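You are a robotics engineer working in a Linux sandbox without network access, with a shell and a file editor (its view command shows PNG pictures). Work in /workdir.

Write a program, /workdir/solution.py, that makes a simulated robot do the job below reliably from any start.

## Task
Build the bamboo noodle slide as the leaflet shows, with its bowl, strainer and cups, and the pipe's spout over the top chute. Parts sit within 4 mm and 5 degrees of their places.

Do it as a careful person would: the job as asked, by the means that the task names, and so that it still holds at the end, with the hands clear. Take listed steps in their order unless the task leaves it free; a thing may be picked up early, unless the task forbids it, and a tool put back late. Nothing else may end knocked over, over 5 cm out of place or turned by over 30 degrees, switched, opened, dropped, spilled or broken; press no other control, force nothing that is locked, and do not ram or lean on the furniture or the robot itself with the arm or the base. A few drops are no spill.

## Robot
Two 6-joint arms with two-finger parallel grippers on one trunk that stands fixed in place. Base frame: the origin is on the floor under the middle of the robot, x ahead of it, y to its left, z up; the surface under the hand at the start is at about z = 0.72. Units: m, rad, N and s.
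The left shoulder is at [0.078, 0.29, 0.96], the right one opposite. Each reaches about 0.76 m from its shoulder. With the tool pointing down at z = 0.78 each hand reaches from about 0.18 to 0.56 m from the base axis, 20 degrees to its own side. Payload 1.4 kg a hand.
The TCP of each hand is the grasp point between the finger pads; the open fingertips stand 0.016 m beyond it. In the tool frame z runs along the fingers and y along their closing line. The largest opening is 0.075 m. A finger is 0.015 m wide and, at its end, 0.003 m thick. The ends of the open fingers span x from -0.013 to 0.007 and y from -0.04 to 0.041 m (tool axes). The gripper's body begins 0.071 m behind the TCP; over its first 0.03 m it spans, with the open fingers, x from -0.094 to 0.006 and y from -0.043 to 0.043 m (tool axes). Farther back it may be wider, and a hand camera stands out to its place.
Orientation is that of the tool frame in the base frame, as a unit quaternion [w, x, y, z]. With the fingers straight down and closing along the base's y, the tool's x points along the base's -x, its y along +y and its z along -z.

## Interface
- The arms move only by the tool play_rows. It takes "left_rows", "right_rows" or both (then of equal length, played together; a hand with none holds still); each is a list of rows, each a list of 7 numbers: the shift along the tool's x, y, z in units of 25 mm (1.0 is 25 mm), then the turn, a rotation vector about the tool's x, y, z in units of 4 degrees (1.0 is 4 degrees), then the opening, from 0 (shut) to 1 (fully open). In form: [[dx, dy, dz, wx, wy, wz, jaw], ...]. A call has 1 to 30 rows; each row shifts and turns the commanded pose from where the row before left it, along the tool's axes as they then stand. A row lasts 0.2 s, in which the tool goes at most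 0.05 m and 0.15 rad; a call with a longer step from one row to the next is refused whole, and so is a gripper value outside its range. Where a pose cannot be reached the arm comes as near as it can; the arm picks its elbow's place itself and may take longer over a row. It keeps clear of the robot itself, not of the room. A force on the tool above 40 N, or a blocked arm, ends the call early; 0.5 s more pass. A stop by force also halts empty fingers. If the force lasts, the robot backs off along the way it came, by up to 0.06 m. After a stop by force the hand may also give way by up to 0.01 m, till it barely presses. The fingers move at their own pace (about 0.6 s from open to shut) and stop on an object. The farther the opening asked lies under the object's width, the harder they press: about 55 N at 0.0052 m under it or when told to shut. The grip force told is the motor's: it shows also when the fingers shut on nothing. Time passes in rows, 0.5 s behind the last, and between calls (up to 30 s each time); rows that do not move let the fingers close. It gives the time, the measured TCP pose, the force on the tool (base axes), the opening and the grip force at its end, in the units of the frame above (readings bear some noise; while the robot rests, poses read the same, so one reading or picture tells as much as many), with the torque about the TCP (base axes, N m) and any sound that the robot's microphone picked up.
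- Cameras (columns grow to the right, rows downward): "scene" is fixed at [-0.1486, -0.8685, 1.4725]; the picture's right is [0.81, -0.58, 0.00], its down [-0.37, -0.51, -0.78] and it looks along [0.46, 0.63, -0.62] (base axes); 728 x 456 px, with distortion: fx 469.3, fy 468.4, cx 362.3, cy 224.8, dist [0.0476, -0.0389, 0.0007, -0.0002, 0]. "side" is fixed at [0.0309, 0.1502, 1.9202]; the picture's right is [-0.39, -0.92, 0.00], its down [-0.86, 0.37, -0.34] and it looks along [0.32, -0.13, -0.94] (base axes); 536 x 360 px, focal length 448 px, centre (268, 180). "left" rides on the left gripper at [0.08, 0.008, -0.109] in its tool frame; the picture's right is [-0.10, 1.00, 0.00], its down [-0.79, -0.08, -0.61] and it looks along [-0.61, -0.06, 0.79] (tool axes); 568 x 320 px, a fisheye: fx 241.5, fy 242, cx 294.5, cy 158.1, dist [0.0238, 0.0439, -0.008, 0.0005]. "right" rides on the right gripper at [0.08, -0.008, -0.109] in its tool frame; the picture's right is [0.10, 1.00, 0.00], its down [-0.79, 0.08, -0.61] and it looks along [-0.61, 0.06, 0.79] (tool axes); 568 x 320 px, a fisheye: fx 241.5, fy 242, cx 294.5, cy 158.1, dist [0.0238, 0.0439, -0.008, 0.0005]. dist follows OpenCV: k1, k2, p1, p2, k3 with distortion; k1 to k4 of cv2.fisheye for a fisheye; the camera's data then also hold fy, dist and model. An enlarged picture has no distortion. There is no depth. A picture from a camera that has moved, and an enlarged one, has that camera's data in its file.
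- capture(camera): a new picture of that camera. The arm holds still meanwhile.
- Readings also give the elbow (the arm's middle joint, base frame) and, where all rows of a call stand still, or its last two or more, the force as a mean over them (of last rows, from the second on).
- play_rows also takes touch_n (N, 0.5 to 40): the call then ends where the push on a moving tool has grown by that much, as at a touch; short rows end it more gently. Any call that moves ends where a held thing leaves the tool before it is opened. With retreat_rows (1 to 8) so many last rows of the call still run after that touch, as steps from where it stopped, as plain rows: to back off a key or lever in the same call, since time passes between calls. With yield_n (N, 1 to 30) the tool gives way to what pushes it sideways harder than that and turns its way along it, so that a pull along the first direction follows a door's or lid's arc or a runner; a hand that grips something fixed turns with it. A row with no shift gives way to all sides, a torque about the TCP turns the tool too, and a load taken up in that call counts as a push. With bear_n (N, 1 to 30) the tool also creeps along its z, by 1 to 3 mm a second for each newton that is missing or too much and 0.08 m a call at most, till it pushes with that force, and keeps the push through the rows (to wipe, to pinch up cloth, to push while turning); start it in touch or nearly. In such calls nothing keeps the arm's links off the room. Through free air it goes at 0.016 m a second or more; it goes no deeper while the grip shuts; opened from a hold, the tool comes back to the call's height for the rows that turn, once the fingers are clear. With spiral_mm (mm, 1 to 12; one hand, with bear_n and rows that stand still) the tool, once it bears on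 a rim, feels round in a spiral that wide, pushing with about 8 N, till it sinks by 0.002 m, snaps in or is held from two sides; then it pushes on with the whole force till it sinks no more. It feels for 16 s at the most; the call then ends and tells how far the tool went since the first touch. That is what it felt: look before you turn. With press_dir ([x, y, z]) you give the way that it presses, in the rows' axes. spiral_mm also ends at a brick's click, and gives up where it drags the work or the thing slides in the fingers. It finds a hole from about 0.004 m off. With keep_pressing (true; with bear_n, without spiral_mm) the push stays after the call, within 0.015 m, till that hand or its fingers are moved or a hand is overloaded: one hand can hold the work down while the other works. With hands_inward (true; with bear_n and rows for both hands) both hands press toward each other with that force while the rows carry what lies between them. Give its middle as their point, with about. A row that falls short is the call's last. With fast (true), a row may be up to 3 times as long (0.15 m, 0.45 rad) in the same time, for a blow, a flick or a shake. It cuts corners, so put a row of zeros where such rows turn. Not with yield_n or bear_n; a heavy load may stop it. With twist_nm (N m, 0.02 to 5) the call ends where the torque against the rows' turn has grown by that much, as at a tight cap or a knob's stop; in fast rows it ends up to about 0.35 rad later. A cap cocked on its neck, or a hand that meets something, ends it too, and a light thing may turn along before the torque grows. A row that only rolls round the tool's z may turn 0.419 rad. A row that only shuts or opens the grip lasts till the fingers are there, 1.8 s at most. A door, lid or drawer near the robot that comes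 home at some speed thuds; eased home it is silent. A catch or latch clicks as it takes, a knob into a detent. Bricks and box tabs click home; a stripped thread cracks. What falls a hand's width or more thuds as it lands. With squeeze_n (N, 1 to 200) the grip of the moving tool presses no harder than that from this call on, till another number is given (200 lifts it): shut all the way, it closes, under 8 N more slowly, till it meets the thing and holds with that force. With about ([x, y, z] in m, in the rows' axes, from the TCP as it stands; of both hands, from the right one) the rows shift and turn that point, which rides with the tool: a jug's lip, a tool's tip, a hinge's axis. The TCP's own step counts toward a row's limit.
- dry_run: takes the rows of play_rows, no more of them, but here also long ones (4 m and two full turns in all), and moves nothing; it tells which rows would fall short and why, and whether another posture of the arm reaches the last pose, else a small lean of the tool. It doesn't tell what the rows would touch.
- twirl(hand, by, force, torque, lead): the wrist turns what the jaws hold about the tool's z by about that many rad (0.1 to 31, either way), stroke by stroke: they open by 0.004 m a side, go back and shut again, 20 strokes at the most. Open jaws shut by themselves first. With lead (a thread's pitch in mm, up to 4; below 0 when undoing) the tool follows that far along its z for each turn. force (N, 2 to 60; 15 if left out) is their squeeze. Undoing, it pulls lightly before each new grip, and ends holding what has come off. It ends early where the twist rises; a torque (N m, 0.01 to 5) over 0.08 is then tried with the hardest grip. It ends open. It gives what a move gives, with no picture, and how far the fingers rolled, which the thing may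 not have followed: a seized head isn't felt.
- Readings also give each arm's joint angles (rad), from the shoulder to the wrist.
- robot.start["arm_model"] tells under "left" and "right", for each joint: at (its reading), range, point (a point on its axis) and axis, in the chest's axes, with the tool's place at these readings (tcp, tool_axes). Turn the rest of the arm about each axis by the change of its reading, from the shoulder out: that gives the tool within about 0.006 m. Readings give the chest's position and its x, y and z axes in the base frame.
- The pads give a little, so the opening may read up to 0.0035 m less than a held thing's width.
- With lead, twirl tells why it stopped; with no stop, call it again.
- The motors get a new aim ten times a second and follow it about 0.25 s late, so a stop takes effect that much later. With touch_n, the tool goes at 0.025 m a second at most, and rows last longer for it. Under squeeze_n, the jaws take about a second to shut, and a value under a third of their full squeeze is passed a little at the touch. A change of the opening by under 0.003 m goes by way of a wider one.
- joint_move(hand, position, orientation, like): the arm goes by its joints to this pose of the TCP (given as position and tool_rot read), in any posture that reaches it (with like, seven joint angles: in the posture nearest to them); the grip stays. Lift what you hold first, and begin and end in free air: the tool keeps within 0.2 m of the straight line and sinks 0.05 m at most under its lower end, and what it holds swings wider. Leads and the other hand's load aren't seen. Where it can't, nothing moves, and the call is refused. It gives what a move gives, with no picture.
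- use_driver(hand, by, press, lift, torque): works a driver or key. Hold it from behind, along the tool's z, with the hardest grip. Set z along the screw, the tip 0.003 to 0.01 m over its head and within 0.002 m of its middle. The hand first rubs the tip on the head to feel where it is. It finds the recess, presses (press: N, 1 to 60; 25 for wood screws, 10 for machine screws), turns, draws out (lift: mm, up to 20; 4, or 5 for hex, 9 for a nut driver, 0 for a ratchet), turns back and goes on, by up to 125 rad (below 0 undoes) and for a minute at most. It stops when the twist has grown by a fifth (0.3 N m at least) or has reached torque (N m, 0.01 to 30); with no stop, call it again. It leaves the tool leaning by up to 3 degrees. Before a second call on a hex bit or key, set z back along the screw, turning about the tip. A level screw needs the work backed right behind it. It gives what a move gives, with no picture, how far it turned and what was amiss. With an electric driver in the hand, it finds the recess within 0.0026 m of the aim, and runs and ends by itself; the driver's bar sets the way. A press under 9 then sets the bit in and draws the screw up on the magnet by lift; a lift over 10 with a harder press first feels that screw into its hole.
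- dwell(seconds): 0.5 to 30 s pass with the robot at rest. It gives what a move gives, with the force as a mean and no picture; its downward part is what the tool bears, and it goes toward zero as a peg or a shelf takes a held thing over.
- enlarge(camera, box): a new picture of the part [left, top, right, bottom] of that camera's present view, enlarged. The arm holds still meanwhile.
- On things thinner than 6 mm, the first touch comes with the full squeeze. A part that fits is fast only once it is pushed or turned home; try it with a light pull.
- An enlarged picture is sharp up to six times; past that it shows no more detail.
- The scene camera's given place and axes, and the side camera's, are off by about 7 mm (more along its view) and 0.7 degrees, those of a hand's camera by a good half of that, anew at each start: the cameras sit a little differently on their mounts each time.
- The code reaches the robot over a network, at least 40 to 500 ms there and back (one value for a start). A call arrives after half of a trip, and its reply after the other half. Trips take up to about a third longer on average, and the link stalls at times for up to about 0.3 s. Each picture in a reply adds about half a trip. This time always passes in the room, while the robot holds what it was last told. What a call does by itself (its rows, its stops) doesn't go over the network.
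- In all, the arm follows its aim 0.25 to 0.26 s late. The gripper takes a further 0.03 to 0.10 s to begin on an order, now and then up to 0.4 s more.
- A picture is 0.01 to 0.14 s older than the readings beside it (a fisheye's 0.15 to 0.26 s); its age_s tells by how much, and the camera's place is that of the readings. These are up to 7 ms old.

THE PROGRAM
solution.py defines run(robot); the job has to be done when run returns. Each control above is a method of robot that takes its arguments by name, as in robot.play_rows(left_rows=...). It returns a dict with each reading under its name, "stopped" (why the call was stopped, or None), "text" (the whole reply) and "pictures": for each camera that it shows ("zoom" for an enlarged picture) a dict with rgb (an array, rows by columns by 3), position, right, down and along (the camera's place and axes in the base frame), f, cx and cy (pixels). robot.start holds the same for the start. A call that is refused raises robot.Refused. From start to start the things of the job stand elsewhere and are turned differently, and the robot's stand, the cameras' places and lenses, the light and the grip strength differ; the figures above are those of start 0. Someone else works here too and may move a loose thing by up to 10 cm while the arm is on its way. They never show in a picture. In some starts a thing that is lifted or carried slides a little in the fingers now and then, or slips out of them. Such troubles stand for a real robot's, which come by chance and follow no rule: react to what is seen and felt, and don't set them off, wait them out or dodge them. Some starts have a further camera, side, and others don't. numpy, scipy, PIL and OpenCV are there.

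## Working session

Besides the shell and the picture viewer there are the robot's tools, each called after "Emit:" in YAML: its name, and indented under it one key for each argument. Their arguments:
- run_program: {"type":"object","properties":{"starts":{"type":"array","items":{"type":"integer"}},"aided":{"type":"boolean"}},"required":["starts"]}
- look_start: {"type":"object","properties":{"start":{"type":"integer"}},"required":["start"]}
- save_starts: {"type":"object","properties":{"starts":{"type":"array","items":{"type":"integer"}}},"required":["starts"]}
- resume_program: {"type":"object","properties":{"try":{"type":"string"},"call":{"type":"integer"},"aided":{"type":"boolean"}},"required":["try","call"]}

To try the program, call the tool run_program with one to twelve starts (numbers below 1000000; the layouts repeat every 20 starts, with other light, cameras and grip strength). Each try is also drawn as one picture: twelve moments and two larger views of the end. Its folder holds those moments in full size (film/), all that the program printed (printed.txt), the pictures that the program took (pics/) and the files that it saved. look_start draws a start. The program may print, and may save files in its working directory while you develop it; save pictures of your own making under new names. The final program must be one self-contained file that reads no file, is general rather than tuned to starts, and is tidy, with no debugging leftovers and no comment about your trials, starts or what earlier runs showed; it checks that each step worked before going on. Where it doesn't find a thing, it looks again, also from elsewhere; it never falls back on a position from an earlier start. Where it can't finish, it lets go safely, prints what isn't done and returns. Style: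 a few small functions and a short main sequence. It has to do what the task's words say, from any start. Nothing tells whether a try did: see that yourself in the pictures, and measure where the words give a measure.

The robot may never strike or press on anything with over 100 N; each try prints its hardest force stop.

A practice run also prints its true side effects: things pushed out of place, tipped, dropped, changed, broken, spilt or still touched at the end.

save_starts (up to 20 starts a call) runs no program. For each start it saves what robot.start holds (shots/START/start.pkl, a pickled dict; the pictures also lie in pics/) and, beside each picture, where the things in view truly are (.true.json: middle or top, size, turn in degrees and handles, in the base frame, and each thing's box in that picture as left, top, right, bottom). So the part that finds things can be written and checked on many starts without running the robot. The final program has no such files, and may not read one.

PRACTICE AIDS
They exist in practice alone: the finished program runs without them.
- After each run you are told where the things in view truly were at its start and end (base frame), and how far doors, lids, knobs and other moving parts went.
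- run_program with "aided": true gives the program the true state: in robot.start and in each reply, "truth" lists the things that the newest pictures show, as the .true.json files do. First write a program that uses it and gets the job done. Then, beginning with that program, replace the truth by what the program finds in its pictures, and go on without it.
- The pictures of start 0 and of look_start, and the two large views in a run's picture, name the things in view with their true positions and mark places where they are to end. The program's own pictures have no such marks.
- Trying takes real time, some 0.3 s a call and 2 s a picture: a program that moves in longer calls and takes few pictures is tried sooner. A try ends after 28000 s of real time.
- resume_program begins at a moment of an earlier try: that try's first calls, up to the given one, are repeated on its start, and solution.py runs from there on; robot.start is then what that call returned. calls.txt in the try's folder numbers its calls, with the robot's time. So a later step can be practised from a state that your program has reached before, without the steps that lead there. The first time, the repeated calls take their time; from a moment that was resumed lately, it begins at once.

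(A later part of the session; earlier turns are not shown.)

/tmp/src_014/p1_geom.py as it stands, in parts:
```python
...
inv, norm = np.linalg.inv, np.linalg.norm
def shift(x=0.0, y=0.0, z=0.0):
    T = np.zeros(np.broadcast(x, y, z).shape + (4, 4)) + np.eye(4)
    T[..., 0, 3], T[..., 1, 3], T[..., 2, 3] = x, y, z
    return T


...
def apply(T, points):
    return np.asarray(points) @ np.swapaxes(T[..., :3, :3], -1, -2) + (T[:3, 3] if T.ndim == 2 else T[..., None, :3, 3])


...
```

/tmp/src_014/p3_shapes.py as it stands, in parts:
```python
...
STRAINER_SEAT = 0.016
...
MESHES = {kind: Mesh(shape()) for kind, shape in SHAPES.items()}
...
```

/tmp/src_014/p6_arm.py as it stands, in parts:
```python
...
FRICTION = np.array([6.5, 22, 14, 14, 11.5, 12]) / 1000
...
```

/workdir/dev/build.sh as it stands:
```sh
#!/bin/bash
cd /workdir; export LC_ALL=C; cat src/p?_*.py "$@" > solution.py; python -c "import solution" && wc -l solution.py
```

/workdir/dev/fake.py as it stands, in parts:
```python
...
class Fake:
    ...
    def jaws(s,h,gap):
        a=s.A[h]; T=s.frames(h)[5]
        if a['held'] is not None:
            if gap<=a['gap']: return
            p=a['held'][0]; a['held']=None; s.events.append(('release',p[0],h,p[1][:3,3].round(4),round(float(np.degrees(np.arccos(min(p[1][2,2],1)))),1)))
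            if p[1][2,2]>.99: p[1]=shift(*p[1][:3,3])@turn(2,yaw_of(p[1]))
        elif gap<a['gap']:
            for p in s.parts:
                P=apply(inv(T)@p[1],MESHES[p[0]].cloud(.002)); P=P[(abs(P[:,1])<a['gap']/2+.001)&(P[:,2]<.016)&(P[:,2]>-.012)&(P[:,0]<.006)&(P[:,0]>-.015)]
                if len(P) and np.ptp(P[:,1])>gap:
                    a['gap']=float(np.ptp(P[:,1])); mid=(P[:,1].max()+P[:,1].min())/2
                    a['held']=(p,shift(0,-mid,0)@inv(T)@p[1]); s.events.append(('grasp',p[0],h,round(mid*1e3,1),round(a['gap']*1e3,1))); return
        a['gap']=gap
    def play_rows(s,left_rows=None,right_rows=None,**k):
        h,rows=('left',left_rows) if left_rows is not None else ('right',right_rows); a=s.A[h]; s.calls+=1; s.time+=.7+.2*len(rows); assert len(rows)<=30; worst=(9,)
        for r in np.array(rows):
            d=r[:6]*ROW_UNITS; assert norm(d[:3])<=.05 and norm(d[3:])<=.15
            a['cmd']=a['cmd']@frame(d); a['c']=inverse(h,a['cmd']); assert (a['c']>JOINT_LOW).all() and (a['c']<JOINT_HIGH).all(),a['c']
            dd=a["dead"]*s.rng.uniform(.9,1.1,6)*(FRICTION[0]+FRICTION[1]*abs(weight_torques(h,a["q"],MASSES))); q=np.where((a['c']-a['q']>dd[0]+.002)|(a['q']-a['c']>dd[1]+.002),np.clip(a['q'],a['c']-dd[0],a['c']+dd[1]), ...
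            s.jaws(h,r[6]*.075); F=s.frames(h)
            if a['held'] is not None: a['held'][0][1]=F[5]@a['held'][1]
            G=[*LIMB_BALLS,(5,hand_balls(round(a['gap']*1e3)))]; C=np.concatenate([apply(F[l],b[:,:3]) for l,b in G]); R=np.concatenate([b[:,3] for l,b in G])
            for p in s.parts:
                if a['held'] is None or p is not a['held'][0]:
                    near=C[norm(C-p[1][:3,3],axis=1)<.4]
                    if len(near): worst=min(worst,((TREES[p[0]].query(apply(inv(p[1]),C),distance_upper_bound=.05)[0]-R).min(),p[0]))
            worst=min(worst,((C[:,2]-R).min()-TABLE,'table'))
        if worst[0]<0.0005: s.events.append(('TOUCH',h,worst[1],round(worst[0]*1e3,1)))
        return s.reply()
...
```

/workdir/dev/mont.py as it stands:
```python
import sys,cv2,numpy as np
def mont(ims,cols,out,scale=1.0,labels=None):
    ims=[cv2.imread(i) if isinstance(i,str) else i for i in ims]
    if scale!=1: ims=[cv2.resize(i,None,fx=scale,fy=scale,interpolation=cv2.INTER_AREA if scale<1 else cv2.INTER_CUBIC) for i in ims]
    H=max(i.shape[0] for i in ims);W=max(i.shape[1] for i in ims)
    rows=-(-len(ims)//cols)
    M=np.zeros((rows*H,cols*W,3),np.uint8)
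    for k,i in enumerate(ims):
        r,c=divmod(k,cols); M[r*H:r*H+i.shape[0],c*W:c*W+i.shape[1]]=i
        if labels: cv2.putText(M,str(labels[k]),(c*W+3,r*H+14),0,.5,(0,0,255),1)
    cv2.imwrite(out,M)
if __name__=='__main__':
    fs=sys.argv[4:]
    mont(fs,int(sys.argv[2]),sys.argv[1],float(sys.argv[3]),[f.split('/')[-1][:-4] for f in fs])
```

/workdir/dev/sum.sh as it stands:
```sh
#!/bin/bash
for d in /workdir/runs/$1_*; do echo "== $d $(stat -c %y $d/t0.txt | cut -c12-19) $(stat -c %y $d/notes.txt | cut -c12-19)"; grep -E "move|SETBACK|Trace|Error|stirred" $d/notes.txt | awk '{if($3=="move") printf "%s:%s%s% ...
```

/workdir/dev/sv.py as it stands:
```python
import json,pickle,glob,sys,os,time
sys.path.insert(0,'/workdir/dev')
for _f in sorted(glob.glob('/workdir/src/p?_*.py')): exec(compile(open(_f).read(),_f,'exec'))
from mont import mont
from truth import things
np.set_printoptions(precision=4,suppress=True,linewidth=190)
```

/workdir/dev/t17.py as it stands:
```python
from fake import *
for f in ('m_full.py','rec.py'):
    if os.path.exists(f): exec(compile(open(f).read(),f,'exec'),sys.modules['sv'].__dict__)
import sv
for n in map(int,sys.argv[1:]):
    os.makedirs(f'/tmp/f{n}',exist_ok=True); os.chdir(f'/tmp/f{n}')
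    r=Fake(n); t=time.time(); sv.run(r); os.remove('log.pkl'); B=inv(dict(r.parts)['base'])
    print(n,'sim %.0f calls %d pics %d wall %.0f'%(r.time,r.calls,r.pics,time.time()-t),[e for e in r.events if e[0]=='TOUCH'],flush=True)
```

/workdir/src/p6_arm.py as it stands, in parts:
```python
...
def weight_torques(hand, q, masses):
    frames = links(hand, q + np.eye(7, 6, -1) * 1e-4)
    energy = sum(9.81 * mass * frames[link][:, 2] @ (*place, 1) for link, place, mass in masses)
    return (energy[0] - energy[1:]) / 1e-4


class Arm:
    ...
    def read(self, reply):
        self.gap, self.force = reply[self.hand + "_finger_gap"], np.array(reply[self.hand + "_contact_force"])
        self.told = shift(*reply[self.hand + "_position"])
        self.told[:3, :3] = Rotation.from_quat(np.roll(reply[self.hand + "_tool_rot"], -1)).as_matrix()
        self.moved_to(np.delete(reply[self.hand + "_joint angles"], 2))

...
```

```bash
cd /workdir/dev; python - <<'E'
s=open('fake.py').read()
a='''dd=a["dead"]*s.rng.uniform(.9,1.1,6)*(FRICTION[0]+FRICTION[1]*abs(weight_torques(h,a["q"],MASSES))); q=np.where((a['c']-a['q']>dd[0]+.002)|(a['q']-a['c']>dd[1]+.002),np.clip(a['q'],a['c']-dd[0],a['c']+dd[1]),a['q']);'''
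b='''own=weight_torques(h,a["q"],MASSES); load=0 if a['held'] is None else weight_torques(h,a['q'],[(5,apply(a['held'][1],MESHES[a['held'][0][0]].centre).mean(0),PAYLOADS[a['held'][0][0]])]); c=a['c']+SOFTNESS*(.032*own+load)
            dd=a["dead"]*s.rng.uniform(.9,1.1,6)*(FRICTION[0]+FRICTION[1]*abs(own)); q=np.where((c-a['q']>dd[0]+.002)|(a['q']-c>dd[1]+.002),np.clip(a['q'],c-dd[0],c+dd[1]),a['q']);'''
assert a in s
s=s.replace(a,b)
a='''            if p[1][2,2]>.99:'''
b='''            if p[0]=='strainer':
                for k,T in s.parts:
                    if k=='bowl' and norm((T-p[1])[:2,3])<.01: p[1]=T@shift(z=STRAINER_SEAT)
            if p[1][2,2]>.99:'''
s=s.replace(a,b)
open('fake.py','w').write(s)
E
export OMP_NUM_THREADS=1; (timeout 560 python t17.py 2 > /tmp/o2 2>&1 &) ; timeout 560 python t17.py 3 > /tmp/o3 2>&1; sleep 5; cat /tmp/o2 /tmp/o3; grep -E "ran up|lowered|SETB|move" /tmp/f2/notes.txt | head -80
```

```text
The slide is built.
2 sim 623 calls 184 pics 268 wall 145 []
The slide is built.
3 sim 670 calls 202 pics 297 wall 170 [('TOUCH', 'right', 'chute', np.float64(-0.9)), ('TOUCH', 'right', 'chute', np.float64(-1.1))]
28 64s move cup left 1.43 [2.5 1.4 44.2 | -172.9 -45.4 -6.8] True
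41 86s ran up cup [-0.8 -1.1 15.1 | -0.1 0.3 0.0]
43 89s ran up cup [1.7 -0.3 13.3 | 0.1 -0.3 -0.0]
45 92s ran up cup [2.1 1.6 15.0 | 0.3 -0.4 0.0]
47 95s ran up cup [0.1 -1.0 12.2 | -0.1 0.1 -0.0]
48 98s lowered cup [-0.0 -1.0 -2.4 | -0.2 0.1 0.0] [0 0 0]
56 102s move cup left 1.49 [0.5 0.8 43.1 | 142.3 79.0 -35.4] True
71 123s ran up cup [-0.5 -0.6 14.5 | -0.2 0.0 0.0]
72 127s lowered cup [-0.2 -0.3 -1.6 | -0.1 -0.0 -0.0] [0 0 0]
80 131s move bowl right 1.43 [-21.5 40.3 37.9 | 165.9 44.2 -0.3] True
97 163s ran up bowl [-0.3 2.5 17.6 | 0.4 0.1 0.0]
99 166s ran up bowl [-0.8 0.5 13.5 | 0.0 0.1 -0.0]
100 169s lowered bowl [-0.7 1.1 -1.3 | 0.2 0.1 0.0] [0 0 0]
108 173s move strainer right 2.81 [11.5 -44.1 40.5 | -23.1 176.7 6.6] True
123 195s ran up strainer [-1.2 1.2 19.1 | 0.1 0.1 0.0]
124 198s lowered strainer [-1.3 2.4 2.9 | 0.3 0.1 0.0] [0 0 0]
132 202s move red right 1.55 [-1.1 0.6 40.8 | 44.0 170.8 -1.4] True
148 228s ran up red [0.2 -1.0 25.8 | -0.2 -0.1 -0.0]
149 232s lowered red [0.6 -2.2 -4.1 | -0.4 -0.2 0.0] [0 0 0]
157 236s move red right 1.81 [-0.6 -0.8 40.5 | 78.3 -160.3 1.2] True
171 259s ran up red [-1.0 0.7 25.4 | -0.2 0.1 -0.0]
172 263s lowered red [-1.2 1.5 -3.2 | -0.1 0.1 0.0] [0 0 0]
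180 267s move chute right 1.65 [-2.5 -0.0 45.5 | 165.0 -1.7 -60.9] True
196 293s ran up chute [-0.7 -0.9 22.0 | -0.3 -0.1 0.2]
197 297s lowered chute [-0.7 -1.4 -3.8 | -0.4 -0.1 0.1] [0 0 0]
205 301s move yellow right 1.64 [-3.3 -1.9 65.9 | -33.8 126.0 15.9] True
219 324s ran up yellow [-0.4 1.0 28.5 | -0.1 -0.4 -0.0]
220 328s lowered yellow [-0.7 0.9 -2.8 | -0.1 -0.4 0.0] [0 0 0]
228 332s move yellow right 1.68 [-4.1 0.1 91.0 | 0.9 142.8 -0.3] True
243 357s ran up yellow [-0.4 1.4 25.7 | -0.1 0.2 0.0]
244 361s lowered yellow [-1.0 1.5 -2.2 | -0.1 0.3 0.0] [0 0 0]
252 365s move chute left 2.21 [-1.3 -0.0 45.4 | 160.7 -1.4 -75.4] True
270 394s ran up chute [-1.2 0.1 24.0 | 0.1 0.3 0.1]
271 398s lowered chute [-1.9 -0.2 -1.8 | 0.0 0.4 0.1] [0 0 0]
283 403s move blue right 1.76 [-3.6 -0.5 120.8 | -10.8 143.0 3.6] True
300 433s ran up blue [0.4 -0.7 25.3 | -0.3 -0.2 0.0]
301 437s lowered blue [-0.2 -0.4 -3.5 | -0.3 -0.2 -0.0] [0 0 0]
309 441s move blue right 2.1 [-5.8 1.3 143.0 | 16.5 145.3 -5.0] True
326 466s ran up blue [-0.8 2.4 28.8 | 0.4 0.2 -0.0]
330 469s ran up blue [-0.8 0.1 23.1 | -0.0 0.1 0.0]
331 473s lowered blue [-0.6 0.5 -3.4 | 0.0 -0.1 0.0] [0 0 0]
339 477s move chute left 3.46 [-38.1 1.6 43.1 | 14.9 136.5 31.8] True
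355 505s ran up chute [0.4 1.4 24.6 | 0.3 -0.2 0.3]
356 509s lowered chute [0.2 1.3 -3.4 | 0.2 -0.2 0.4] [0 0 0]
364 513s move pipe right 6.04 [-2.0 2.1 140.1 | 39.6 93.4 -33.6] False
410 561s move pipe left 2.03 [-0.7 0.0 129.9 | 174.4 -0.0 44.4] True
441 605s ran up pipe [-1.2 0.0 26.0 | -0.1 0.0 0.1]
442 610s lowered pipe [-1.3 0.1 -2.1 | -0.0 0.0 0.1] [0 0 0]
```

```bash
cd /workdir; rm -rf /tmp/src_015; cp -r src /tmp/src_015; dev/build.sh dev/rec.py; rm -rf __pycache__; df -h /workdir /tmp | cat; free -m; du -sh runs/014_start24
```

```text
1768 solution.py
Filesystem      Size  Used Avail Use% Mounted on
/dev/vda        252G  3.5G   78G   5% /
/dev/vda        252G  3.5G   78G   5% /
               total        used        free      shared  buff/cache   available
Mem:            3984         385        3474          13         348        3598
Swap:              0           0           0
158M	runs/014_start24
```

Emit:
run_program:
  starts: [43,38,28,36,54,20,26,29,21,27]
  aided: true

```text
start 43: the program ran to its end; ended at 1076 s after 541 calls; force stops 0; side effects: none; picture: runs/015_start43/film.png
truly, at the start (base frame, m): noodle slide base middle [0.586, -0.105, 0.737], turned -88.0 degrees; short red banded post middle [0.416, -0.27, 0.748], turned -84.0 degrees; short red banded post middle [0.48, -0.514, 0.748], turned 84.0 degrees; bamboo chute middle [0.574, 0.153, 0.748], turned 6.0 degrees; medium yellow banded post middle [0.589, -0.35, 0.787], turned -91.0 degrees; medium yellow banded post middle [0.588, -0.408, 0.787], turned -91.0 degrees; bamboo chute middle [0.595, 0.231, 0.748], turned -1.0 degrees; tall blue banded post middle [0.647, -0.352, 0.812], turned -91.0 degrees; tall blue banded post middle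 [0.646, -0.41, 0.812], turned -91.0 degrees; bamboo chute middle [0.569, 0.397, 0.748], turned 25.0 degrees; bamboo water pipe middle [0.625, -0.489, 0.838], turned -28.0 degrees; blue drip bowl middle [0.387, -0.539, 0.741], turned 2.0 degrees; woven strainer middle [0.382, -0.395, 0.737], turned -35.0 degrees; white dipping cup middle [0.38, 0.057, 0.745], turned -63.0 degrees; white dipping cup middle [0.372, -0.088, 0.745], turned 175.0 degrees; cane holder middle [0.617, -0.38, 0.734], turned -91.0 degrees
truly, at the end (base frame, m): noodle slide base middle [0.586, -0.105, 0.737], turned -88.0 degrees; short red banded post middle [0.529, -0.03, 0.766], turned -153.0 degrees; short red banded post middle [0.532, -0.16, 0.766], turned 122.0 degrees; bamboo chute middle [0.66, -0.077, 0.91], turned -88.0 degrees; medium yellow banded post middle [0.653, -0.2, 0.791], turned -33.0 degrees; medium yellow banded post middle [0.583, -0.091, 0.791], turned -68.0 degrees; bamboo chute middle [0.531, -0.115, 0.81], turned -88.0 degrees; tall blue banded post middle [0.661, -0.123, 0.816], turned -25.0 degrees; tall blue banded post middle [0.657, 0.007, 0.816], turned -90.0 degrees; bamboo chute middle [0.607, -0.129, 0.86], turned 123.0 degrees; bamboo water pipe middle [0.656, 0.052, 0.856], turned -88.0 degrees; blue drip bowl middle [0.537, -0.25, 0.759], turned -2.0 degrees; woven strainer middle [0.537, -0.248, 0.771], turned 68.0 degrees; white dipping cup middle [0.577, 0.061, 0.763], turned -125.0 degrees; white dipping cup middle [0.507, 0.059, 0.763], turned -134.0 degrees
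The slide is built.

start 38: the program ran to its end; ended at 1652 s after 784 calls; force stops 0; side effects: none; picture: runs/015_start38/film.png
truly, at the start (base frame, m): noodle slide base middle [0.59, -0.089, 0.737], turned -88.0 degrees; short red banded post middle [0.347, -0.538, 0.748], turned 24.0 degrees; short red banded post middle [0.326, -0.465, 0.748], turned 59.0 degrees; bamboo chute middle [0.545, 0.158, 0.748], turned -180.0 degrees; medium yellow banded post middle [0.466, -0.35, 0.787], turned -97.0 degrees; medium yellow banded post middle [0.459, -0.408, 0.787], turned -97.0 degrees; bamboo chute middle [0.53, 0.27, 0.748], turned -6.0 degrees; tall blue banded post middle [0.524, -0.358, 0.812], turned -97.0 degrees; tall blue banded post middle [0.517, -0.415, 0.812], turned -97.0 degrees; bamboo chute middle [0.468, 0.375, 0.748], turned 1.0 degrees; bamboo water pipe middle [0.729, -0.378, 0.838], turned 89.0 degrees; blue drip bowl middle [0.5, -0.594, 0.741], turned 98.0 degrees; woven strainer middle [0.384, -0.228, 0.737], turned -114.0 degrees; white dipping cup middle [0.366, 0.046, 0.745], turned -154.0 degrees; white dipping cup middle [0.409, -0.091, 0.745], turned 77.0 degrees; cane holder middle [0.492, -0.383, 0.734], turned -97.0 degrees
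truly, at the end (base frame, m): noodle slide base middle [0.59, -0.089, 0.737], turned -88.0 degrees; short red banded post middle [0.532, -0.014, 0.766], turned -64.0 degrees; short red banded post middle [0.537, -0.144, 0.766], turned -166.0 degrees; bamboo chute middle [0.611, -0.112, 0.86], turned 123.0 degrees; medium yellow banded post middle [0.587, -0.074, 0.791], turned -51.0 degrees; medium yellow banded post middle [0.658, -0.183, 0.791], turned -62.0 degrees; bamboo chute middle [0.535, -0.099, 0.81], turned -88.0 degrees; tall blue banded post middle [0.666, -0.106, 0.816], turned -111.0 degrees; tall blue banded post middle [0.66, 0.024, 0.816], turned 173.0 degrees; bamboo chute middle [0.664, -0.06, 0.91], turned -88.0 degrees; bamboo water pipe middle [0.658, 0.069, 0.856], turned -87.0 degrees; blue drip bowl middle [0.545, -0.234, 0.759], turned 140.0 degrees; woven strainer middle [0.546, -0.237, 0.771], turned -92.0 degrees; white dipping cup middle [0.509, 0.074, 0.763], turned -46.0 degrees; white dipping cup middle [0.58, 0.076, 0.763], turned 154.0 degrees; cane holder middle [0.492, -0.383, 0.734], turned -97.0 degrees
Setback: the red does not go into its seat
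Setback: the yellow does not go into its seat
Setback: a bowl is out of place
Setback: no hand can bring a bowl
Setback: no hand can bring a bowl
Setback: no hand can bring a bowl
Setback: no hand can bring a bowl
Setback: no hand can bring a bowl
Setback: no hand can bring a bowl
Not in place: a bowl, the strainer

start 28: the program ran to its end; ended at 1056 s after 618 calls; force stops 0; side effects: none; picture: runs/015_start28/film.png
truly, at the start (base frame, m): noodle slide base middle [0.54, -0.114, 0.737], turned -89.0 degrees; short red banded post middle [0.36, -0.231, 0.748], turned 130.0 degrees; short red banded post middle [0.67, -0.434, 0.762], turned 160.0 degrees; bamboo chute middle [0.463, 0.157, 0.748], turned -179.0 degrees; medium yellow banded post middle [0.567, -0.376, 0.787], turned -94.0 degrees; medium yellow banded post middle [0.563, -0.434, 0.787], turned -94.0 degrees; bamboo chute middle [0.596, 0.23, 0.748], turned -3.0 degrees; tall blue banded post middle [0.625, -0.381, 0.812], turned -94.0 degrees; tall blue banded post middle [0.621, -0.439, 0.812], turned -94.0 degrees; bamboo chute middle [0.534, 0.378, 0.748], turned 149.0 degrees; bamboo water pipe middle [0.572, -0.543, 0.838], turned -56.0 degrees; blue drip bowl middle [0.348, -0.527, 0.741], turned -26.0 degrees; woven strainer middle [0.317, -0.321, 0.737], turned -98.0 degrees; white dipping cup middle [0.377, 0.067, 0.745], turned -50.0 degrees; white dipping cup middle [0.342, -0.059, 0.745], turned -170.0 degrees; cane holder middle [0.594, -0.407, 0.734], turned -94.0 degrees
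truly, at the end (base frame, m): noodle slide base middle [0.54, -0.114, 0.737], turned -89.0 degrees; short red banded post middle [0.484, -0.038, 0.766], turned -29.0 degrees; short red banded post middle [0.486, -0.168, 0.766], turned 162.0 degrees; bamboo chute middle [0.561, -0.138, 0.86], turned 122.0 degrees; medium yellow banded post middle [0.606, -0.21, 0.791], turned -39.0 degrees; medium yellow banded post middle [0.537, -0.1, 0.791], turned -57.0 degrees; bamboo chute middle [0.486, -0.123, 0.81], turned -89.0 degrees; tall blue banded post middle [0.615, -0.133, 0.816], turned -79.0 degrees; tall blue banded post middle [0.614, -0.003, 0.816], turned -88.0 degrees; bamboo chute middle [0.615, -0.088, 0.91], turned -89.0 degrees; bamboo water pipe middle [0.613, 0.042, 0.856], turned -89.0 degrees; blue drip bowl middle [0.489, -0.256, 0.759], turned -51.0 degrees; woven strainer middle [0.49, -0.257, 0.771], turned -140.0 degrees; white dipping cup middle [0.465, 0.051, 0.763], turned -64.0 degrees; white dipping cup middle [0.534, 0.052, 0.763], turned -108.0 degrees
Setback: the cup does not sit right
Setback: the cup is not where it was
The slide is built.

start 36: the program ran to its end; ended at 923 s after 524 calls; force stops 0; side effects: none; picture: runs/015_start36/film.png
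truly, at the start (base frame, m): noodle slide base middle [0.54, 0.04, 0.737], turned -91.0 degrees; short red banded post middle [0.301, -0.35, 0.748], turned -140.0 degrees; short red banded post middle [0.397, -0.337, 0.748], turned -25.0 degrees; bamboo chute middle [0.411, 0.296, 0.748], turned -173.0 degrees; medium yellow banded post middle [0.518, -0.212, 0.787], turned -90.0 degrees; medium yellow banded post middle [0.518, -0.27, 0.787], turned -90.0 degrees; bamboo chute middle [0.524, 0.394, 0.748], turned -1.0 degrees; tall blue banded post middle [0.576, -0.211, 0.812], turned -90.0 degrees; tall blue banded post middle [0.576, -0.269, 0.812], turned -90.0 degrees; bamboo chute middle [0.488, 0.512, 0.748], turned -20.0 degrees; bamboo water pipe middle [0.669, -0.284, 0.838], turned 89.0 degrees; blue drip bowl middle [0.567, -0.381, 0.741], turned 77.0 degrees; woven strainer middle [0.343, -0.167, 0.737], turned -81.0 degrees; white dipping cup middle [0.344, 0.052, 0.745], turned -94.0 degrees; white dipping cup middle [0.362, -0.05, 0.745], turned -38.0 degrees; cane holder middle [0.547, -0.241, 0.734], turned -90.0 degrees
truly, at the end (base frame, m): noodle slide base middle [0.54, 0.04, 0.737], turned -91.0 degrees; short red banded post middle [0.484, -0.012, 0.766], turned 20.0 degrees; short red banded post middle [0.486, 0.118, 0.766], turned -44.0 degrees; bamboo chute middle [0.56, 0.015, 0.86], turned 120.0 degrees; medium yellow banded post middle [0.537, 0.054, 0.791], turned -57.0 degrees; medium yellow banded post middle [0.602, -0.058, 0.791], turned -46.0 degrees; bamboo chute middle [0.484, 0.032, 0.81], turned -91.0 degrees; tall blue banded post middle [0.617, 0.148, 0.816], turned -101.0 degrees; tall blue banded post middle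 [0.614, 0.018, 0.816], turned -16.0 degrees; bamboo chute middle [0.616, 0.063, 0.91], turned -91.0 degrees; bamboo water pipe middle [0.617, 0.193, 0.856], turned -93.0 degrees; blue drip bowl middle [0.484, -0.101, 0.759], turned 78.0 degrees; woven strainer middle [0.485, -0.102, 0.771], turned -149.0 degrees; white dipping cup middle [0.469, 0.207, 0.763], turned -158.0 degrees; white dipping cup middle [0.541, 0.206, 0.763], turned 32.0 degrees; cane holder middle [0.547, -0.241, 0.734], turned -90.0 degrees
The slide is built.

start 54: the program ran to its end; ended at 1127 s after 640 calls; force stops 0; side effects: none; picture: runs/015_start54/film.png
truly, at the start (base frame, m): noodle slide base middle [0.527, -0.09, 0.737], turned -90.0 degrees; short red banded post middle [0.45, -0.329, 0.732], turned 4.0 degrees; short red banded post middle [0.479, -0.547, 0.748], turned -86.0 degrees; bamboo chute middle [0.494, 0.151, 0.748], turned -180.0 degrees; medium yellow banded post middle [0.504, -0.379, 0.787], turned -89.0 degrees; medium yellow banded post middle [0.505, -0.437, 0.787], turned -89.0 degrees; bamboo chute middle [0.51, 0.239, 0.748], turned 2.0 degrees; tall blue banded post middle [0.562, -0.378, 0.812], turned -89.0 degrees; tall blue banded post middle [0.563, -0.436, 0.812], turned -89.0 degrees; bamboo chute middle [0.576, 0.393, 0.748], turned 132.0 degrees; bamboo water pipe middle [0.687, -0.395, 0.838], turned -79.0 degrees; blue drip bowl middle [0.398, -0.585, 0.741], turned 91.0 degrees; woven strainer middle [0.335, -0.369, 0.737], turned -85.0 degrees; white dipping cup middle [0.34, -0.095, 0.745], turned -73.0 degrees; white dipping cup middle [0.357, -0.179, 0.745], turned 12.0 degrees; cane holder middle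 [0.533, -0.408, 0.734], turned -89.0 degrees
truly, at the end (base frame, m): noodle slide base middle [0.522, -0.09, 0.737], turned -91.0 degrees; short red banded post middle [0.466, -0.141, 0.766], turned -88.0 degrees; short red banded post middle [0.469, -0.012, 0.766], turned -167.0 degrees; bamboo chute middle [0.597, -0.067, 0.91], turned -91.0 degrees; medium yellow banded post middle [0.584, -0.188, 0.791], turned -116.0 degrees; medium yellow banded post middle [0.52, -0.075, 0.791], turned -146.0 degrees; bamboo chute middle [0.466, -0.096, 0.81], turned -91.0 degrees; tall blue banded post middle [0.6, 0.019, 0.816], turned -41.0 degrees; tall blue banded post middle [0.596, -0.112, 0.816], turned -1.0 degrees; bamboo chute middle [0.542, -0.115, 0.86], turned 119.0 degrees; bamboo water pipe middle [0.601, 0.063, 0.856], turned -91.0 degrees; blue drip bowl middle [0.465, -0.23, 0.759], turned 105.0 degrees; woven strainer middle [0.466, -0.23, 0.771], turned -99.0 degrees; white dipping cup middle [0.452, 0.078, 0.763], turned -51.0 degrees; white dipping cup middle [0.522, 0.076, 0.763], turned 36.0 degrees
Setback: the red does not go into its seat
Setback: the red sits badly in the hand
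Setback: the red does not go into its seat
The slide is built.

start 20: the program ran to its end; ended at 834 s after 464 calls; force stops 0; side effects: none; picture: runs/015_start20/film.png
truly, at the start (base frame, m): noodle slide base middle [0.433, -0.099, 0.737], turned -89.0 degrees; short red banded post middle [0.394, -0.509, 0.748], turned -167.0 degrees; short red banded post middle [0.261, -0.162, 0.748], turned -88.0 degrees; bamboo chute middle [0.314, 0.164, 0.748], turned -179.0 degrees; medium yellow banded post middle [0.407, -0.365, 0.787], turned -97.0 degrees; medium yellow banded post middle [0.4, -0.422, 0.787], turned -97.0 degrees; bamboo chute middle [0.438, 0.236, 0.748], turned -2.0 degrees; tall blue banded post middle [0.465, -0.372, 0.812], turned -97.0 degrees; tall blue banded post middle [0.458, -0.429, 0.812], turned -97.0 degrees; bamboo chute middle [0.483, 0.391, 0.748], turned 135.0 degrees; bamboo water pipe middle [0.584, -0.444, 0.838], turned -71.0 degrees; blue drip bowl middle [0.34, -0.605, 0.741], turned -102.0 degrees; woven strainer middle [0.241, -0.384, 0.737], turned -82.0 degrees; white dipping cup middle [0.229, 0.015, 0.745], turned 31.0 degrees; white dipping cup middle [0.241, -0.232, 0.745], turned -3.0 degrees; cane holder middle [0.432, -0.397, 0.734], turned -97.0 degrees
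truly, at the end (base frame, m): noodle slide base middle [0.433, -0.099, 0.737], turned -89.0 degrees; short red banded post middle [0.377, -0.023, 0.766], turned -124.0 degrees; short red banded post middle [0.38, -0.153, 0.766], turned -39.0 degrees; bamboo chute middle [0.314, 0.164, 0.748], turned -179.0 degrees; medium yellow banded post middle [0.43, -0.085, 0.791], turned -133.0 degrees; medium yellow banded post middle [0.5, -0.195, 0.791], turned -57.0 degrees; bamboo chute middle [0.379, -0.108, 0.81], turned -89.0 degrees; tall blue banded post middle [0.509, -0.118, 0.816], turned -96.0 degrees; tall blue banded post middle [0.507, 0.012, 0.816], turned -176.0 degrees; bamboo chute middle [0.454, -0.123, 0.86], turned 122.0 degrees; bamboo water pipe middle [0.584, -0.444, 0.838], turned -71.0 degrees; blue drip bowl middle [0.385, -0.242, 0.759], turned 19.0 degrees; woven strainer middle [0.384, -0.242, 0.771], turned -66.0 degrees; white dipping cup middle [0.427, 0.066, 0.763], turned 32.0 degrees; white dipping cup middle [0.357, 0.065, 0.763], turned -42.0 degrees; cane holder middle [0.432, -0.397, 0.734], turned -97.0 degrees
Setback: the cup is not where it was
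Setback: the chute does not go into its seat
Setback: the right arm has no free way
Setback: the right arm has no free way
Setback: the right arm has no free way
Setback: the right arm has no free way
Setback: the right arm has no free way
Setback: the right arm has no free way
Not in place: the chute on the blue posts, the pipe

start 26: the program ran to its end; ended at 982 s after 581 calls; force stops 0; side effects: none; picture: runs/015_start26/film.png
truly, at the start (base frame, m): noodle slide base middle [0.435, -0.045, 0.737], turned -86.0 degrees; short red banded post middle [0.344, -0.435, 0.748], turned -124.0 degrees; short red banded post middle [0.415, -0.425, 0.748], turned 25.0 degrees; bamboo chute middle [0.394, 0.205, 0.748], turned 179.0 degrees; medium yellow banded post middle [0.384, -0.3, 0.787], turned -88.0 degrees; medium yellow banded post middle [0.386, -0.358, 0.787], turned -88.0 degrees; bamboo chute middle [0.524, 0.304, 0.748], turned -11.0 degrees; tall blue banded post middle [0.442, -0.298, 0.812], turned -88.0 degrees; tall blue banded post middle [0.444, -0.356, 0.812], turned -88.0 degrees; bamboo chute middle [0.411, 0.424, 0.748], turned -14.0 degrees; bamboo water pipe middle [0.612, -0.391, 0.838], turned -52.0 degrees; blue drip bowl middle [0.233, -0.486, 0.741], turned 43.0 degrees; woven strainer middle [0.222, -0.32, 0.737], turned 110.0 degrees; white dipping cup middle [0.215, 0.219, 0.745], turned 152.0 degrees; white dipping cup middle [0.254, -0.193, 0.745], turned 163.0 degrees; cane holder middle [0.414, -0.328, 0.734], turned -88.0 degrees
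truly, at the end (base frame, m): noodle slide base middle [0.435, -0.045, 0.737], turned -86.0 degrees; short red banded post middle [0.374, 0.028, 0.766], turned -84.0 degrees; short red banded post middle [0.384, -0.102, 0.766], turned -68.0 degrees; bamboo chute middle [0.457, -0.068, 0.86], turned 125.0 degrees; medium yellow banded post middle [0.506, -0.137, 0.791], turned 146.0 degrees; medium yellow banded post middle [0.431, -0.031, 0.791], turned -110.0 degrees; bamboo chute middle [0.381, -0.057, 0.81], turned -86.0 degrees; tall blue banded post middle [0.511, -0.059, 0.816], turned 7.0 degrees; tall blue banded post middle [0.501, 0.071, 0.816], turned -143.0 degrees; bamboo chute middle [0.507, -0.014, 0.91], turned -86.0 degrees; bamboo water pipe middle [0.497, 0.115, 0.856], turned -87.0 degrees; blue drip bowl middle [0.393, -0.19, 0.759], turned -179.0 degrees; woven strainer middle [0.394, -0.189, 0.771], turned 86.0 degrees; white dipping cup middle [0.418, 0.121, 0.763], turned -145.0 degrees; white dipping cup middle [0.349, 0.114, 0.763], turned 43.0 degrees; cane holder middle [0.414, -0.328, 0.734], turned -88.0 degrees
Setback: the yellow does not go into its seat
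Setback: the yellow did not stay where it was put
The slide is built.

start 29: the program ran to its end; ended at 1379 s after 837 calls; force stops 0; side effects: none; picture: runs/015_start29/film.png
truly, at the start (base frame, m): noodle slide base middle [0.547, 0.034, 0.737], turned -93.0 degrees; short red banded post middle [0.546, -0.411, 0.748], turned 138.0 degrees; short red banded post middle [0.47, -0.457, 0.748], turned 133.0 degrees; bamboo chute middle [0.447, 0.316, 0.748], turned 12.0 degrees; medium yellow banded post middle [0.52, -0.254, 0.787], turned -96.0 degrees; medium yellow banded post middle [0.514, -0.311, 0.787], turned -96.0 degrees; bamboo chute middle [0.647, 0.513, 0.748], turned 10.0 degrees; tall blue banded post middle [0.578, -0.26, 0.812], turned -96.0 degrees; tall blue banded post middle [0.572, -0.318, 0.812], turned -96.0 degrees; bamboo chute middle [0.473, 0.419, 0.748], turned -175.0 degrees; bamboo water pipe middle [0.655, -0.274, 0.838], turned -167.0 degrees; blue drip bowl middle [0.356, -0.441, 0.741], turned -49.0 degrees; woven strainer middle [0.305, -0.251, 0.737], turned -97.0 degrees; white dipping cup middle [0.308, 0.089, 0.745], turned 9.0 degrees; white dipping cup middle [0.351, -0.121, 0.745], turned -44.0 degrees; cane holder middle [0.546, -0.286, 0.734], turned -96.0 degrees
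truly, at the end (base frame, m): noodle slide base middle [0.548, 0.034, 0.737], turned -93.0 degrees; short red banded post middle [0.497, 0.114, 0.766], turned 106.0 degrees; short red banded post middle [0.49, -0.016, 0.766], turned 39.0 degrees; bamboo chute middle [0.492, 0.029, 0.81], turned -93.0 degrees; medium yellow banded post middle [0.606, -0.067, 0.791], turned -4.0 degrees; medium yellow banded post middle [0.546, 0.048, 0.791], turned 2.0 degrees; bamboo chute middle [0.624, 0.055, 0.91], turned -93.0 degrees; tall blue banded post middle [0.629, 0.139, 0.816], turned 174.0 degrees; tall blue banded post middle [0.621, 0.009, 0.816], turned -13.0 degrees; bamboo chute middle [0.567, 0.008, 0.86], turned 117.0 degrees; bamboo water pipe middle [0.631, 0.184, 0.856], turned -93.0 degrees; blue drip bowl middle [0.487, -0.105, 0.759], turned -98.0 degrees; woven strainer middle [0.49, -0.105, 0.771], turned -150.0 degrees; white dipping cup middle [0.484, 0.205, 0.763], turned -21.0 degrees; white dipping cup middle [0.554, 0.2, 0.763], turned 1.0 degrees; cane holder middle [0.546, -0.286, 0.734], turned -96.0 degrees
Setback: the red does not go into its seat
Setback: the yellow does not go into its seat
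Setback: the yellow does not go into its seat
The slide is built.

start 21: the program ran to its end; ended at 1258 s after 682 calls; force stops 0; side effects: none; picture: runs/015_start21/film.png
truly, at the start (base frame, m): noodle slide base middle [0.505, -0.087, 0.737], turned -93.0 degrees; short red banded post middle [0.513, -0.462, 0.748], turned -29.0 degrees; short red banded post middle [0.641, -0.422, 0.762], turned -160.0 degrees; bamboo chute middle [0.515, 0.169, 0.748], turned -178.0 degrees; medium yellow banded post middle [0.511, -0.341, 0.787], turned -91.0 degrees; medium yellow banded post middle [0.51, -0.399, 0.787], turned -91.0 degrees; bamboo chute middle [0.431, 0.249, 0.748], turned 0.0 degrees; tall blue banded post middle [0.568, -0.342, 0.812], turned -91.0 degrees; tall blue banded post middle [0.568, -0.4, 0.812], turned -91.0 degrees; bamboo chute middle [0.58, 0.367, 0.748], turned -15.0 degrees; bamboo water pipe middle [0.649, -0.343, 0.852], turned -1.0 degrees; blue drip bowl middle [0.369, -0.618, 0.741], turned 35.0 degrees; woven strainer middle [0.34, -0.377, 0.737], turned -90.0 degrees; white dipping cup middle [0.314, -0.236, 0.745], turned 55.0 degrees; white dipping cup middle [0.326, 0.003, 0.745], turned -123.0 degrees; cane holder middle [0.539, -0.37, 0.734], turned -91.0 degrees
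truly, at the end (base frame, m): noodle slide base middle [0.505, -0.087, 0.737], turned -93.0 degrees; short red banded post middle [0.454, -0.007, 0.766], turned 20.0 degrees; short red banded post middle [0.447, -0.137, 0.766], turned 130.0 degrees; bamboo chute middle [0.524, -0.113, 0.86], turned 118.0 degrees; medium yellow banded post middle [0.503, -0.073, 0.791], turned 172.0 degrees; medium yellow banded post middle [0.564, -0.188, 0.791], turned -142.0 degrees; bamboo chute middle [0.581, -0.066, 0.91], turned -93.0 degrees; tall blue banded post middle [0.585, 0.019, 0.816], turned -109.0 degrees; tall blue banded post middle [0.579, -0.111, 0.816], turned 13.0 degrees; bamboo chute middle [0.449, -0.092, 0.81], turned -93.0 degrees; bamboo water pipe middle [0.587, 0.064, 0.856], turned -94.0 degrees; blue drip bowl middle [0.444, -0.227, 0.759], turned 123.0 degrees; woven strainer middle [0.446, -0.225, 0.771], turned 115.0 degrees; white dipping cup middle [0.51, 0.078, 0.763], turned -179.0 degrees; white dipping cup middle [0.44, 0.081, 0.763], turned -78.0 degrees; cane holder middle [0.539, -0.371, 0.734], turned -91.0 degrees
Setback: the cup is not where it was
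Setback: the yellow does not go into its seat
Setback: the yellow does not go into its seat
The slide is built.

start 27: the program ran to its end; ended at 970 s after 455 calls; force stops 0; side effects: none; picture: runs/015_start27/film.png
truly, at the start (base frame, m): noodle slide base middle [0.566, -0.107, 0.737], turned -89.0 degrees; short red banded post middle [0.361, -0.238, 0.748], turned 108.0 degrees; short red banded post middle [0.296, -0.159, 0.748], turned 88.0 degrees; bamboo chute middle [0.505, 0.158, 0.748], turned 178.0 degrees; medium yellow banded post middle [0.511, -0.358, 0.787], turned -90.0 degrees; medium yellow banded post middle [0.511, -0.416, 0.787], turned -90.0 degrees; bamboo chute middle [0.549, 0.235, 0.748], turned -5.0 degrees; tall blue banded post middle [0.569, -0.358, 0.812], turned -90.0 degrees; tall blue banded post middle [0.569, -0.416, 0.812], turned -90.0 degrees; bamboo chute middle [0.452, 0.391, 0.748], turned 37.0 degrees; bamboo water pipe middle [0.55, -0.48, 0.838], turned -71.0 degrees; blue drip bowl middle [0.435, -0.541, 0.741], turned 10.0 degrees; woven strainer middle [0.346, -0.383, 0.737], turned 129.0 degrees; white dipping cup middle [0.323, 0.184, 0.745], turned -66.0 degrees; white dipping cup middle [0.331, -0.016, 0.745], turned -85.0 degrees; cane holder middle [0.54, -0.387, 0.734], turned -90.0 degrees
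truly, at the end (base frame, m): noodle slide base middle [0.566, -0.107, 0.737], turned -89.0 degrees; short red banded post middle [0.511, -0.161, 0.766], turned 174.0 degrees; short red banded post middle [0.51, -0.031, 0.766], turned 98.0 degrees; bamboo chute middle [0.587, -0.131, 0.86], turned 121.0 degrees; medium yellow banded post middle [0.632, -0.204, 0.791], turned -90.0 degrees; medium yellow banded post middle [0.564, -0.093, 0.791], turned -60.0 degrees; bamboo chute middle [0.548, 0.28, 0.74], turned 1.0 degrees; tall blue banded post middle [0.64, 0.004, 0.816], turned -87.0 degrees; tall blue banded post middle [0.641, -0.126, 0.816], turned -119.0 degrees; bamboo chute middle [0.511, -0.117, 0.81], turned -90.0 degrees; bamboo water pipe middle [0.55, -0.48, 0.838], turned -71.0 degrees; blue drip bowl middle [0.516, -0.251, 0.759], turned 16.0 degrees; woven strainer middle [0.514, -0.249, 0.771], turned -156.0 degrees; white dipping cup middle [0.562, 0.059, 0.763], turned -128.0 degrees; white dipping cup middle [0.49, 0.058, 0.763], turned -13.0 degrees; cane holder middle [0.54, -0.387, 0.734], turned -90.0 degrees
Setback: the left arm was stopped: stopped in row 10 (left hand): the held thing left the tool; the commanded pose is now the measured one
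Setback: the chute is not where it was
Setback: the blue or the base does not show where it should be
Setback: no hand can bring a yellow post
Setback: no hand can bring a yellow post
Setback: no hand can bring a yellow post
Setback: no hand can bring a yellow post
Setback: no hand can bring a yellow post
Setback: no hand can bring a yellow post
Not in place: a yellow post, the chute on the blue posts, the pipe
```

```bash
cd /workdir; dev/sum.sh 015; cat dev/again.py
```

```text
== /workdir/runs/015_start20 19:32:10 20:02:44
29:cupL(1.5) 
   34 125s SETBACK the cup is not where it was
43:cupR(1.8) 75:cupL(5.3) 100:bowR(1.4) 128:strR(4.8) 152:redR(1.6) 177:redR(1.8) 199:chuL(1.9) ~8.8 ~7.4 ~6.4 ~8.2 
   262 499s SETBACK the chute does not go into its seat
276:chuL(1.6) 302:yelR(1.5) 327:yelR(2.1) 352:chuL(2.0) 385:bluR(1.6) 411:bluR(1.5) 437:chuR(3.5) 
   438 782s SETBACK the right arm has no free way
442:chuR(3.6) 
   443 791s SETBACK the right arm has no free way
447:chuR(3.6) 
   448 801s SETBACK the right arm has no free way
452:chuR(4.4) 
   453 810s SETBACK the right arm has no free way
457:chuR(3.9) 
   458 819s SETBACK the right arm has no free way
462:chuR(3.6) 
   463 828s SETBACK the right arm has no free way

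== /workdir/runs/015_start21 19:32:42 20:17:02
29:cupL(1.4) 
   32 125s SETBACK the cup is not where it was
41:cupL(1.5) 67:cupL(1.6) 93:bowR(1.4) 121:strR(3.0) 146:redR(1.9) ~1.8 176:bluR>(1.9) 197:redR(2.1) 225:chuL(1.6) 250:yelR(1.7) ~14.8 ~15.8 311:yelR(2.0) 
   372 763s SETBACK the yellow does not go into its seat
387:yelR(1.8) 
   424 864s SETBACK the yellow does not go into its seat
438:yelL(2.2) 462:chuL(2.1) 508:bluR(2.1) 540:bluR(1.6) 567:chuL(3.8) 593:pipR>(5.8) 634:pipL(2.1) 
== /workdir/runs/015_start26 19:32:10 20:09:05
53:cupR(1.5) 78:cupL(2.4) 103:bowR(1.4) 135:strR(4.6) 159:redR(1.6) 185:redR(1.8) 211:chuL(1.5) 236:yelR(1.6) ~16.3 ~15.4 ~16.5 ~15.3 
   304 584s SETBACK the yellow does not go into its seat

   316 603s SETBACK the yellow did not stay where it was put
320:yelR(1.6) 345:yelR(2.3) 371:chuL(2.2) 398:bluR(1.9) 434:bluR(2.0) 459:chuL(2.6) 486:pipR>(5.5) 520:pipL(1.6) 
== /workdir/runs/015_start27 19:32:44 20:08:42
28:cupL(1.5) 54:cupR(1.6) 77:bowR(1.4) ~-0.7 114:strR(4.8) 138:redL(1.7) ~2.1 165:redR(1.8) 189:chuL(2.2) 
   199 391s SETBACK the left arm was stopped: stopped in row 10 (left hand): the held thing left the tool; the commanded pose is now the measured one
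206:chuL(2.1) 
   209 405s SETBACK the chute is not where it was
213:chuL(2.3) 238:yelR(1.6) 263:yelR(2.3) 289:chuR(2.8) 321:bluR(4.2) 356:bluR>(7.0) 382:bluR(2.1) 
   395 723s SETBACK the blue or the base does not show where it should be
410:bluR(2.6) 
   434 783s SETBACK no hand can bring a yellow post

   438 783s SETBACK no hand can bring a yellow post

   442 783s SETBACK no hand can bring a yellow post

   446 783s SETBACK no hand can bring a yellow post

   450 783s SETBACK no hand can bring a yellow post

   454 783s SETBACK no hand can bring a yellow post

== /workdir/runs/015_start28 19:33:25 20:13:02
51:cupL(1.4) 
   75 215s SETBACK the cup does not sit right
79:cupL(1.6) 107:cupL(1.5) 
   110 259s SETBACK the cup is not where it was
114:cupL(1.6) 140:bowR(1.4) 169:strR(3.4) 194:redR(1.5) 221:bluR>(2.2) 243:bluR>(1.7) 267:redR(2.9) 291:chuL(1.8) 318:yelR(1.5) 343:yelR(1.6) 367:chuR(2.0) 393:bluR(2.2) ~4.2 446:bluR(2.1) 475:chuL>(7.8) 497:chuR(3.9) 524:pipR>(6.0) 563:pipL(2.1) 
== /workdir/runs/015_start29 19:32:43 20:21:44
28:cupL(1.4) 56:cupL(1.4) 83:bowR(1.4) 109:strR(4.1) 136:redR(2.1) ~17.8 ~18.5 ~17.3 ~17.9 
   215 406s SETBACK the red does not go into its seat
229:redL(1.7) 253:redR(1.7) ~12.8 ~-0.6 295:chuL(1.6) 322:yelR(1.9) ~14.9 ~14.9 ~13.5 ~1.7 395:yelR(1.8) ~6.1 ~8.1 ~17.1 ~9.7 
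   463 828s SETBACK the yellow does not go into its seat
478:yelR(2.0) ~5.9 ~17.9 ~17.3 ~4.2 
   548 965s SETBACK the yellow does not go into its seat
562:yelL(2.0) ~-0.5 589:chuL(2.1) 633:bluR>(5.2) 658:bluL(1.6) 686:bluR(2.6) 714:chuL(3.1) 744:pipR>(6.1) 783:pipL(2.2) 
== /workdir/runs/015_start36 19:32:44 20:08:59
49:cupL(1.4) 77:cupL(1.5) ~5.9 ~0.2 120:bowR(1.4) 145:strR(3.6) 170:redR(2.1) ~-0.1 197:redR(1.7) 220:chuL(1.6) 251:yelR(1.7) 277:yelR(1.9) 303:chuL(2.5) 330:bluL(3.6) ~5.1 377:bluR(2.0) 405:chuL(3.6) 430:pipR>(6.7) 473:pipL(2.1) 
== /workdir/runs/015_start38 19:32:10 20:28:50
51:cupL(1.4) 75:cupL(1.5) 105:bowR(1.4) ~-0.9 142:strR(4.6) 168:redR(1.7) ~12.6 ~16.8 ~17.8 ~17.4 
   229 524s SETBACK the red does not go into its seat
243:redL(2.0) ~1.5 270:redR(2.0) 297:chuL(2.1) 330:yelR(2.1) ~6.1 ~9.4 ~12.6 ~17.9 
   392 846s SETBACK the yellow does not go into its seat
407:yelR(2.0) 431:yelR(1.8) ~1.1 457:chuL(3.3) ~4.7 502:bluR>(5.3) 527:bluL(1.9) 556:bluR(3.2) 584:chuL(7.7) ~3.7 613:pipR>(12.0) 654:pipL>(5.9) 696:pipL(2.1) 
   760 1492s SETBACK a bowl is out of place

   764 1492s SETBACK no hand can bring a bowl

   768 1492s SETBACK no hand can bring a bowl

   772 1492s SETBACK no hand can bring a bowl

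   776 1492s SETBACK no hand can bring a bowl

   780 1492s SETBACK no hand can bring a bowl

   784 1492s SETBACK no hand can bring a bowl

== /workdir/runs/015_start43 19:33:28 20:09:40
49:cupL(1.5) 75:cupL(1.5) 99:bowR(1.4) 128:strR(3.7) 152:redR(1.7) 175:redR(1.8) 198:chuL(2.0) 225:yelR(1.7) 250:yelR(2.0) ~6.9 277:chuL>(5.9) 302:chuR(2.3) 337:bluR(3.8) ~3.0 369:bluR(3.0) 393:chuL>(9.1) 416:chuR(4.6) 445:pipR>(5.9) 480:pipL(2.1) 
== /workdir/runs/015_start54 19:32:09 20:15:05
28:cupL(1.4) 54:cupL(1.5) 79:bowR(1.4) 106:strR(4.0) 130:redR(1.7) 154:redR>(17.8) 175:redR(4.2) ~12.4 ~2.8 ~16.4 ~16.6 
   238 512s SETBACK the red does not go into its seat

   249 535s SETBACK the red sits badly in the hand
253:redR(3.9) ~12.4 ~15.9 ~14.2 ~16.5 
   310 660s SETBACK the red does not go into its seat
325:redR(2.2) 350:chuL(1.9) 379:yelR(1.6) 404:yelR(2.0) 431:chuL(2.9) 458:bluR(2.3) 490:bluR(1.7) 517:chuR(4.9) 544:pipR>(6.0) 583:pipL(1.8) 
"""again(run, n): replays a run with its own solution.py up to (not incl.) call n; gives module, bench, frames' locals, log."""
import pickle, sys, types, numpy as np, cv2, time
from mont import mont
np.set_printoptions(precision=4,suppress=True,linewidth=190)
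class Replay:
    class Refused(Exception): pass
    def __init__(s,d,n): s.log=pickle.load(open(d+'/log.pkl','rb')); s.start=s.log[0][2]; s.i=0; s.n=n
    def __getattr__(s,name):
        if name.startswith('__'): raise AttributeError
        def call(**k):
            if s.i+1>=min(s.n,len(s.log)): raise EOFError
            s.i+=1
            n,kk,r=s.log[s.i]; assert n==name,(s.i,n,name)
            if isinstance(r,str): raise s.Refused(r)
            return r
        return call
def load(run):
    d='/workdir/runs/'+run; m=types.ModuleType('m'); exec(compile(open(d+'/solution.py').read(),d+'/solution.py','exec'),m.__dict__); return m
def again(run,n,patch=None):
    m=load(run); r=Replay('/workdir/runs/'+run,n); m.note=lambda *a:None; loc={}
    if patch: patch(m,r)
    try: m.main(r)
    except EOFError:
        tb=sys.exc_info()[2]
        while tb: loc.update(tb.tb_frame.f_locals); tb=tb.tb_next
    return m,loc.get('bench'),loc,r
def truth(r,i=None):
    for k in range(r.i if i is None else i,-1,-1):
        x=r.log[k][2]
        if isinstance(x,dict) and 'truth' in x: return x['truth']['things'] if isinstance(x['truth'],dict) else x['truth']
def overlay(m,view,solids,k=1,n=None):
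    im=cv2.resize(view.picture['rgb'][:,:,::-1],None,fx=k,fy=k,interpolation=cv2.INTER_CUBIC); sk=m.Sketch(view,solids)
    for i in range(n or len(solids)):
        p,_,s=sk.edges(i,3000)
        for u in view.project(m.apply(solids[i].pose,p)): cv2.circle(im,tuple(np.round((u+.5)*k-.5).astype(int)),int(k>=3),(255,0,255),-1)
    return im
```

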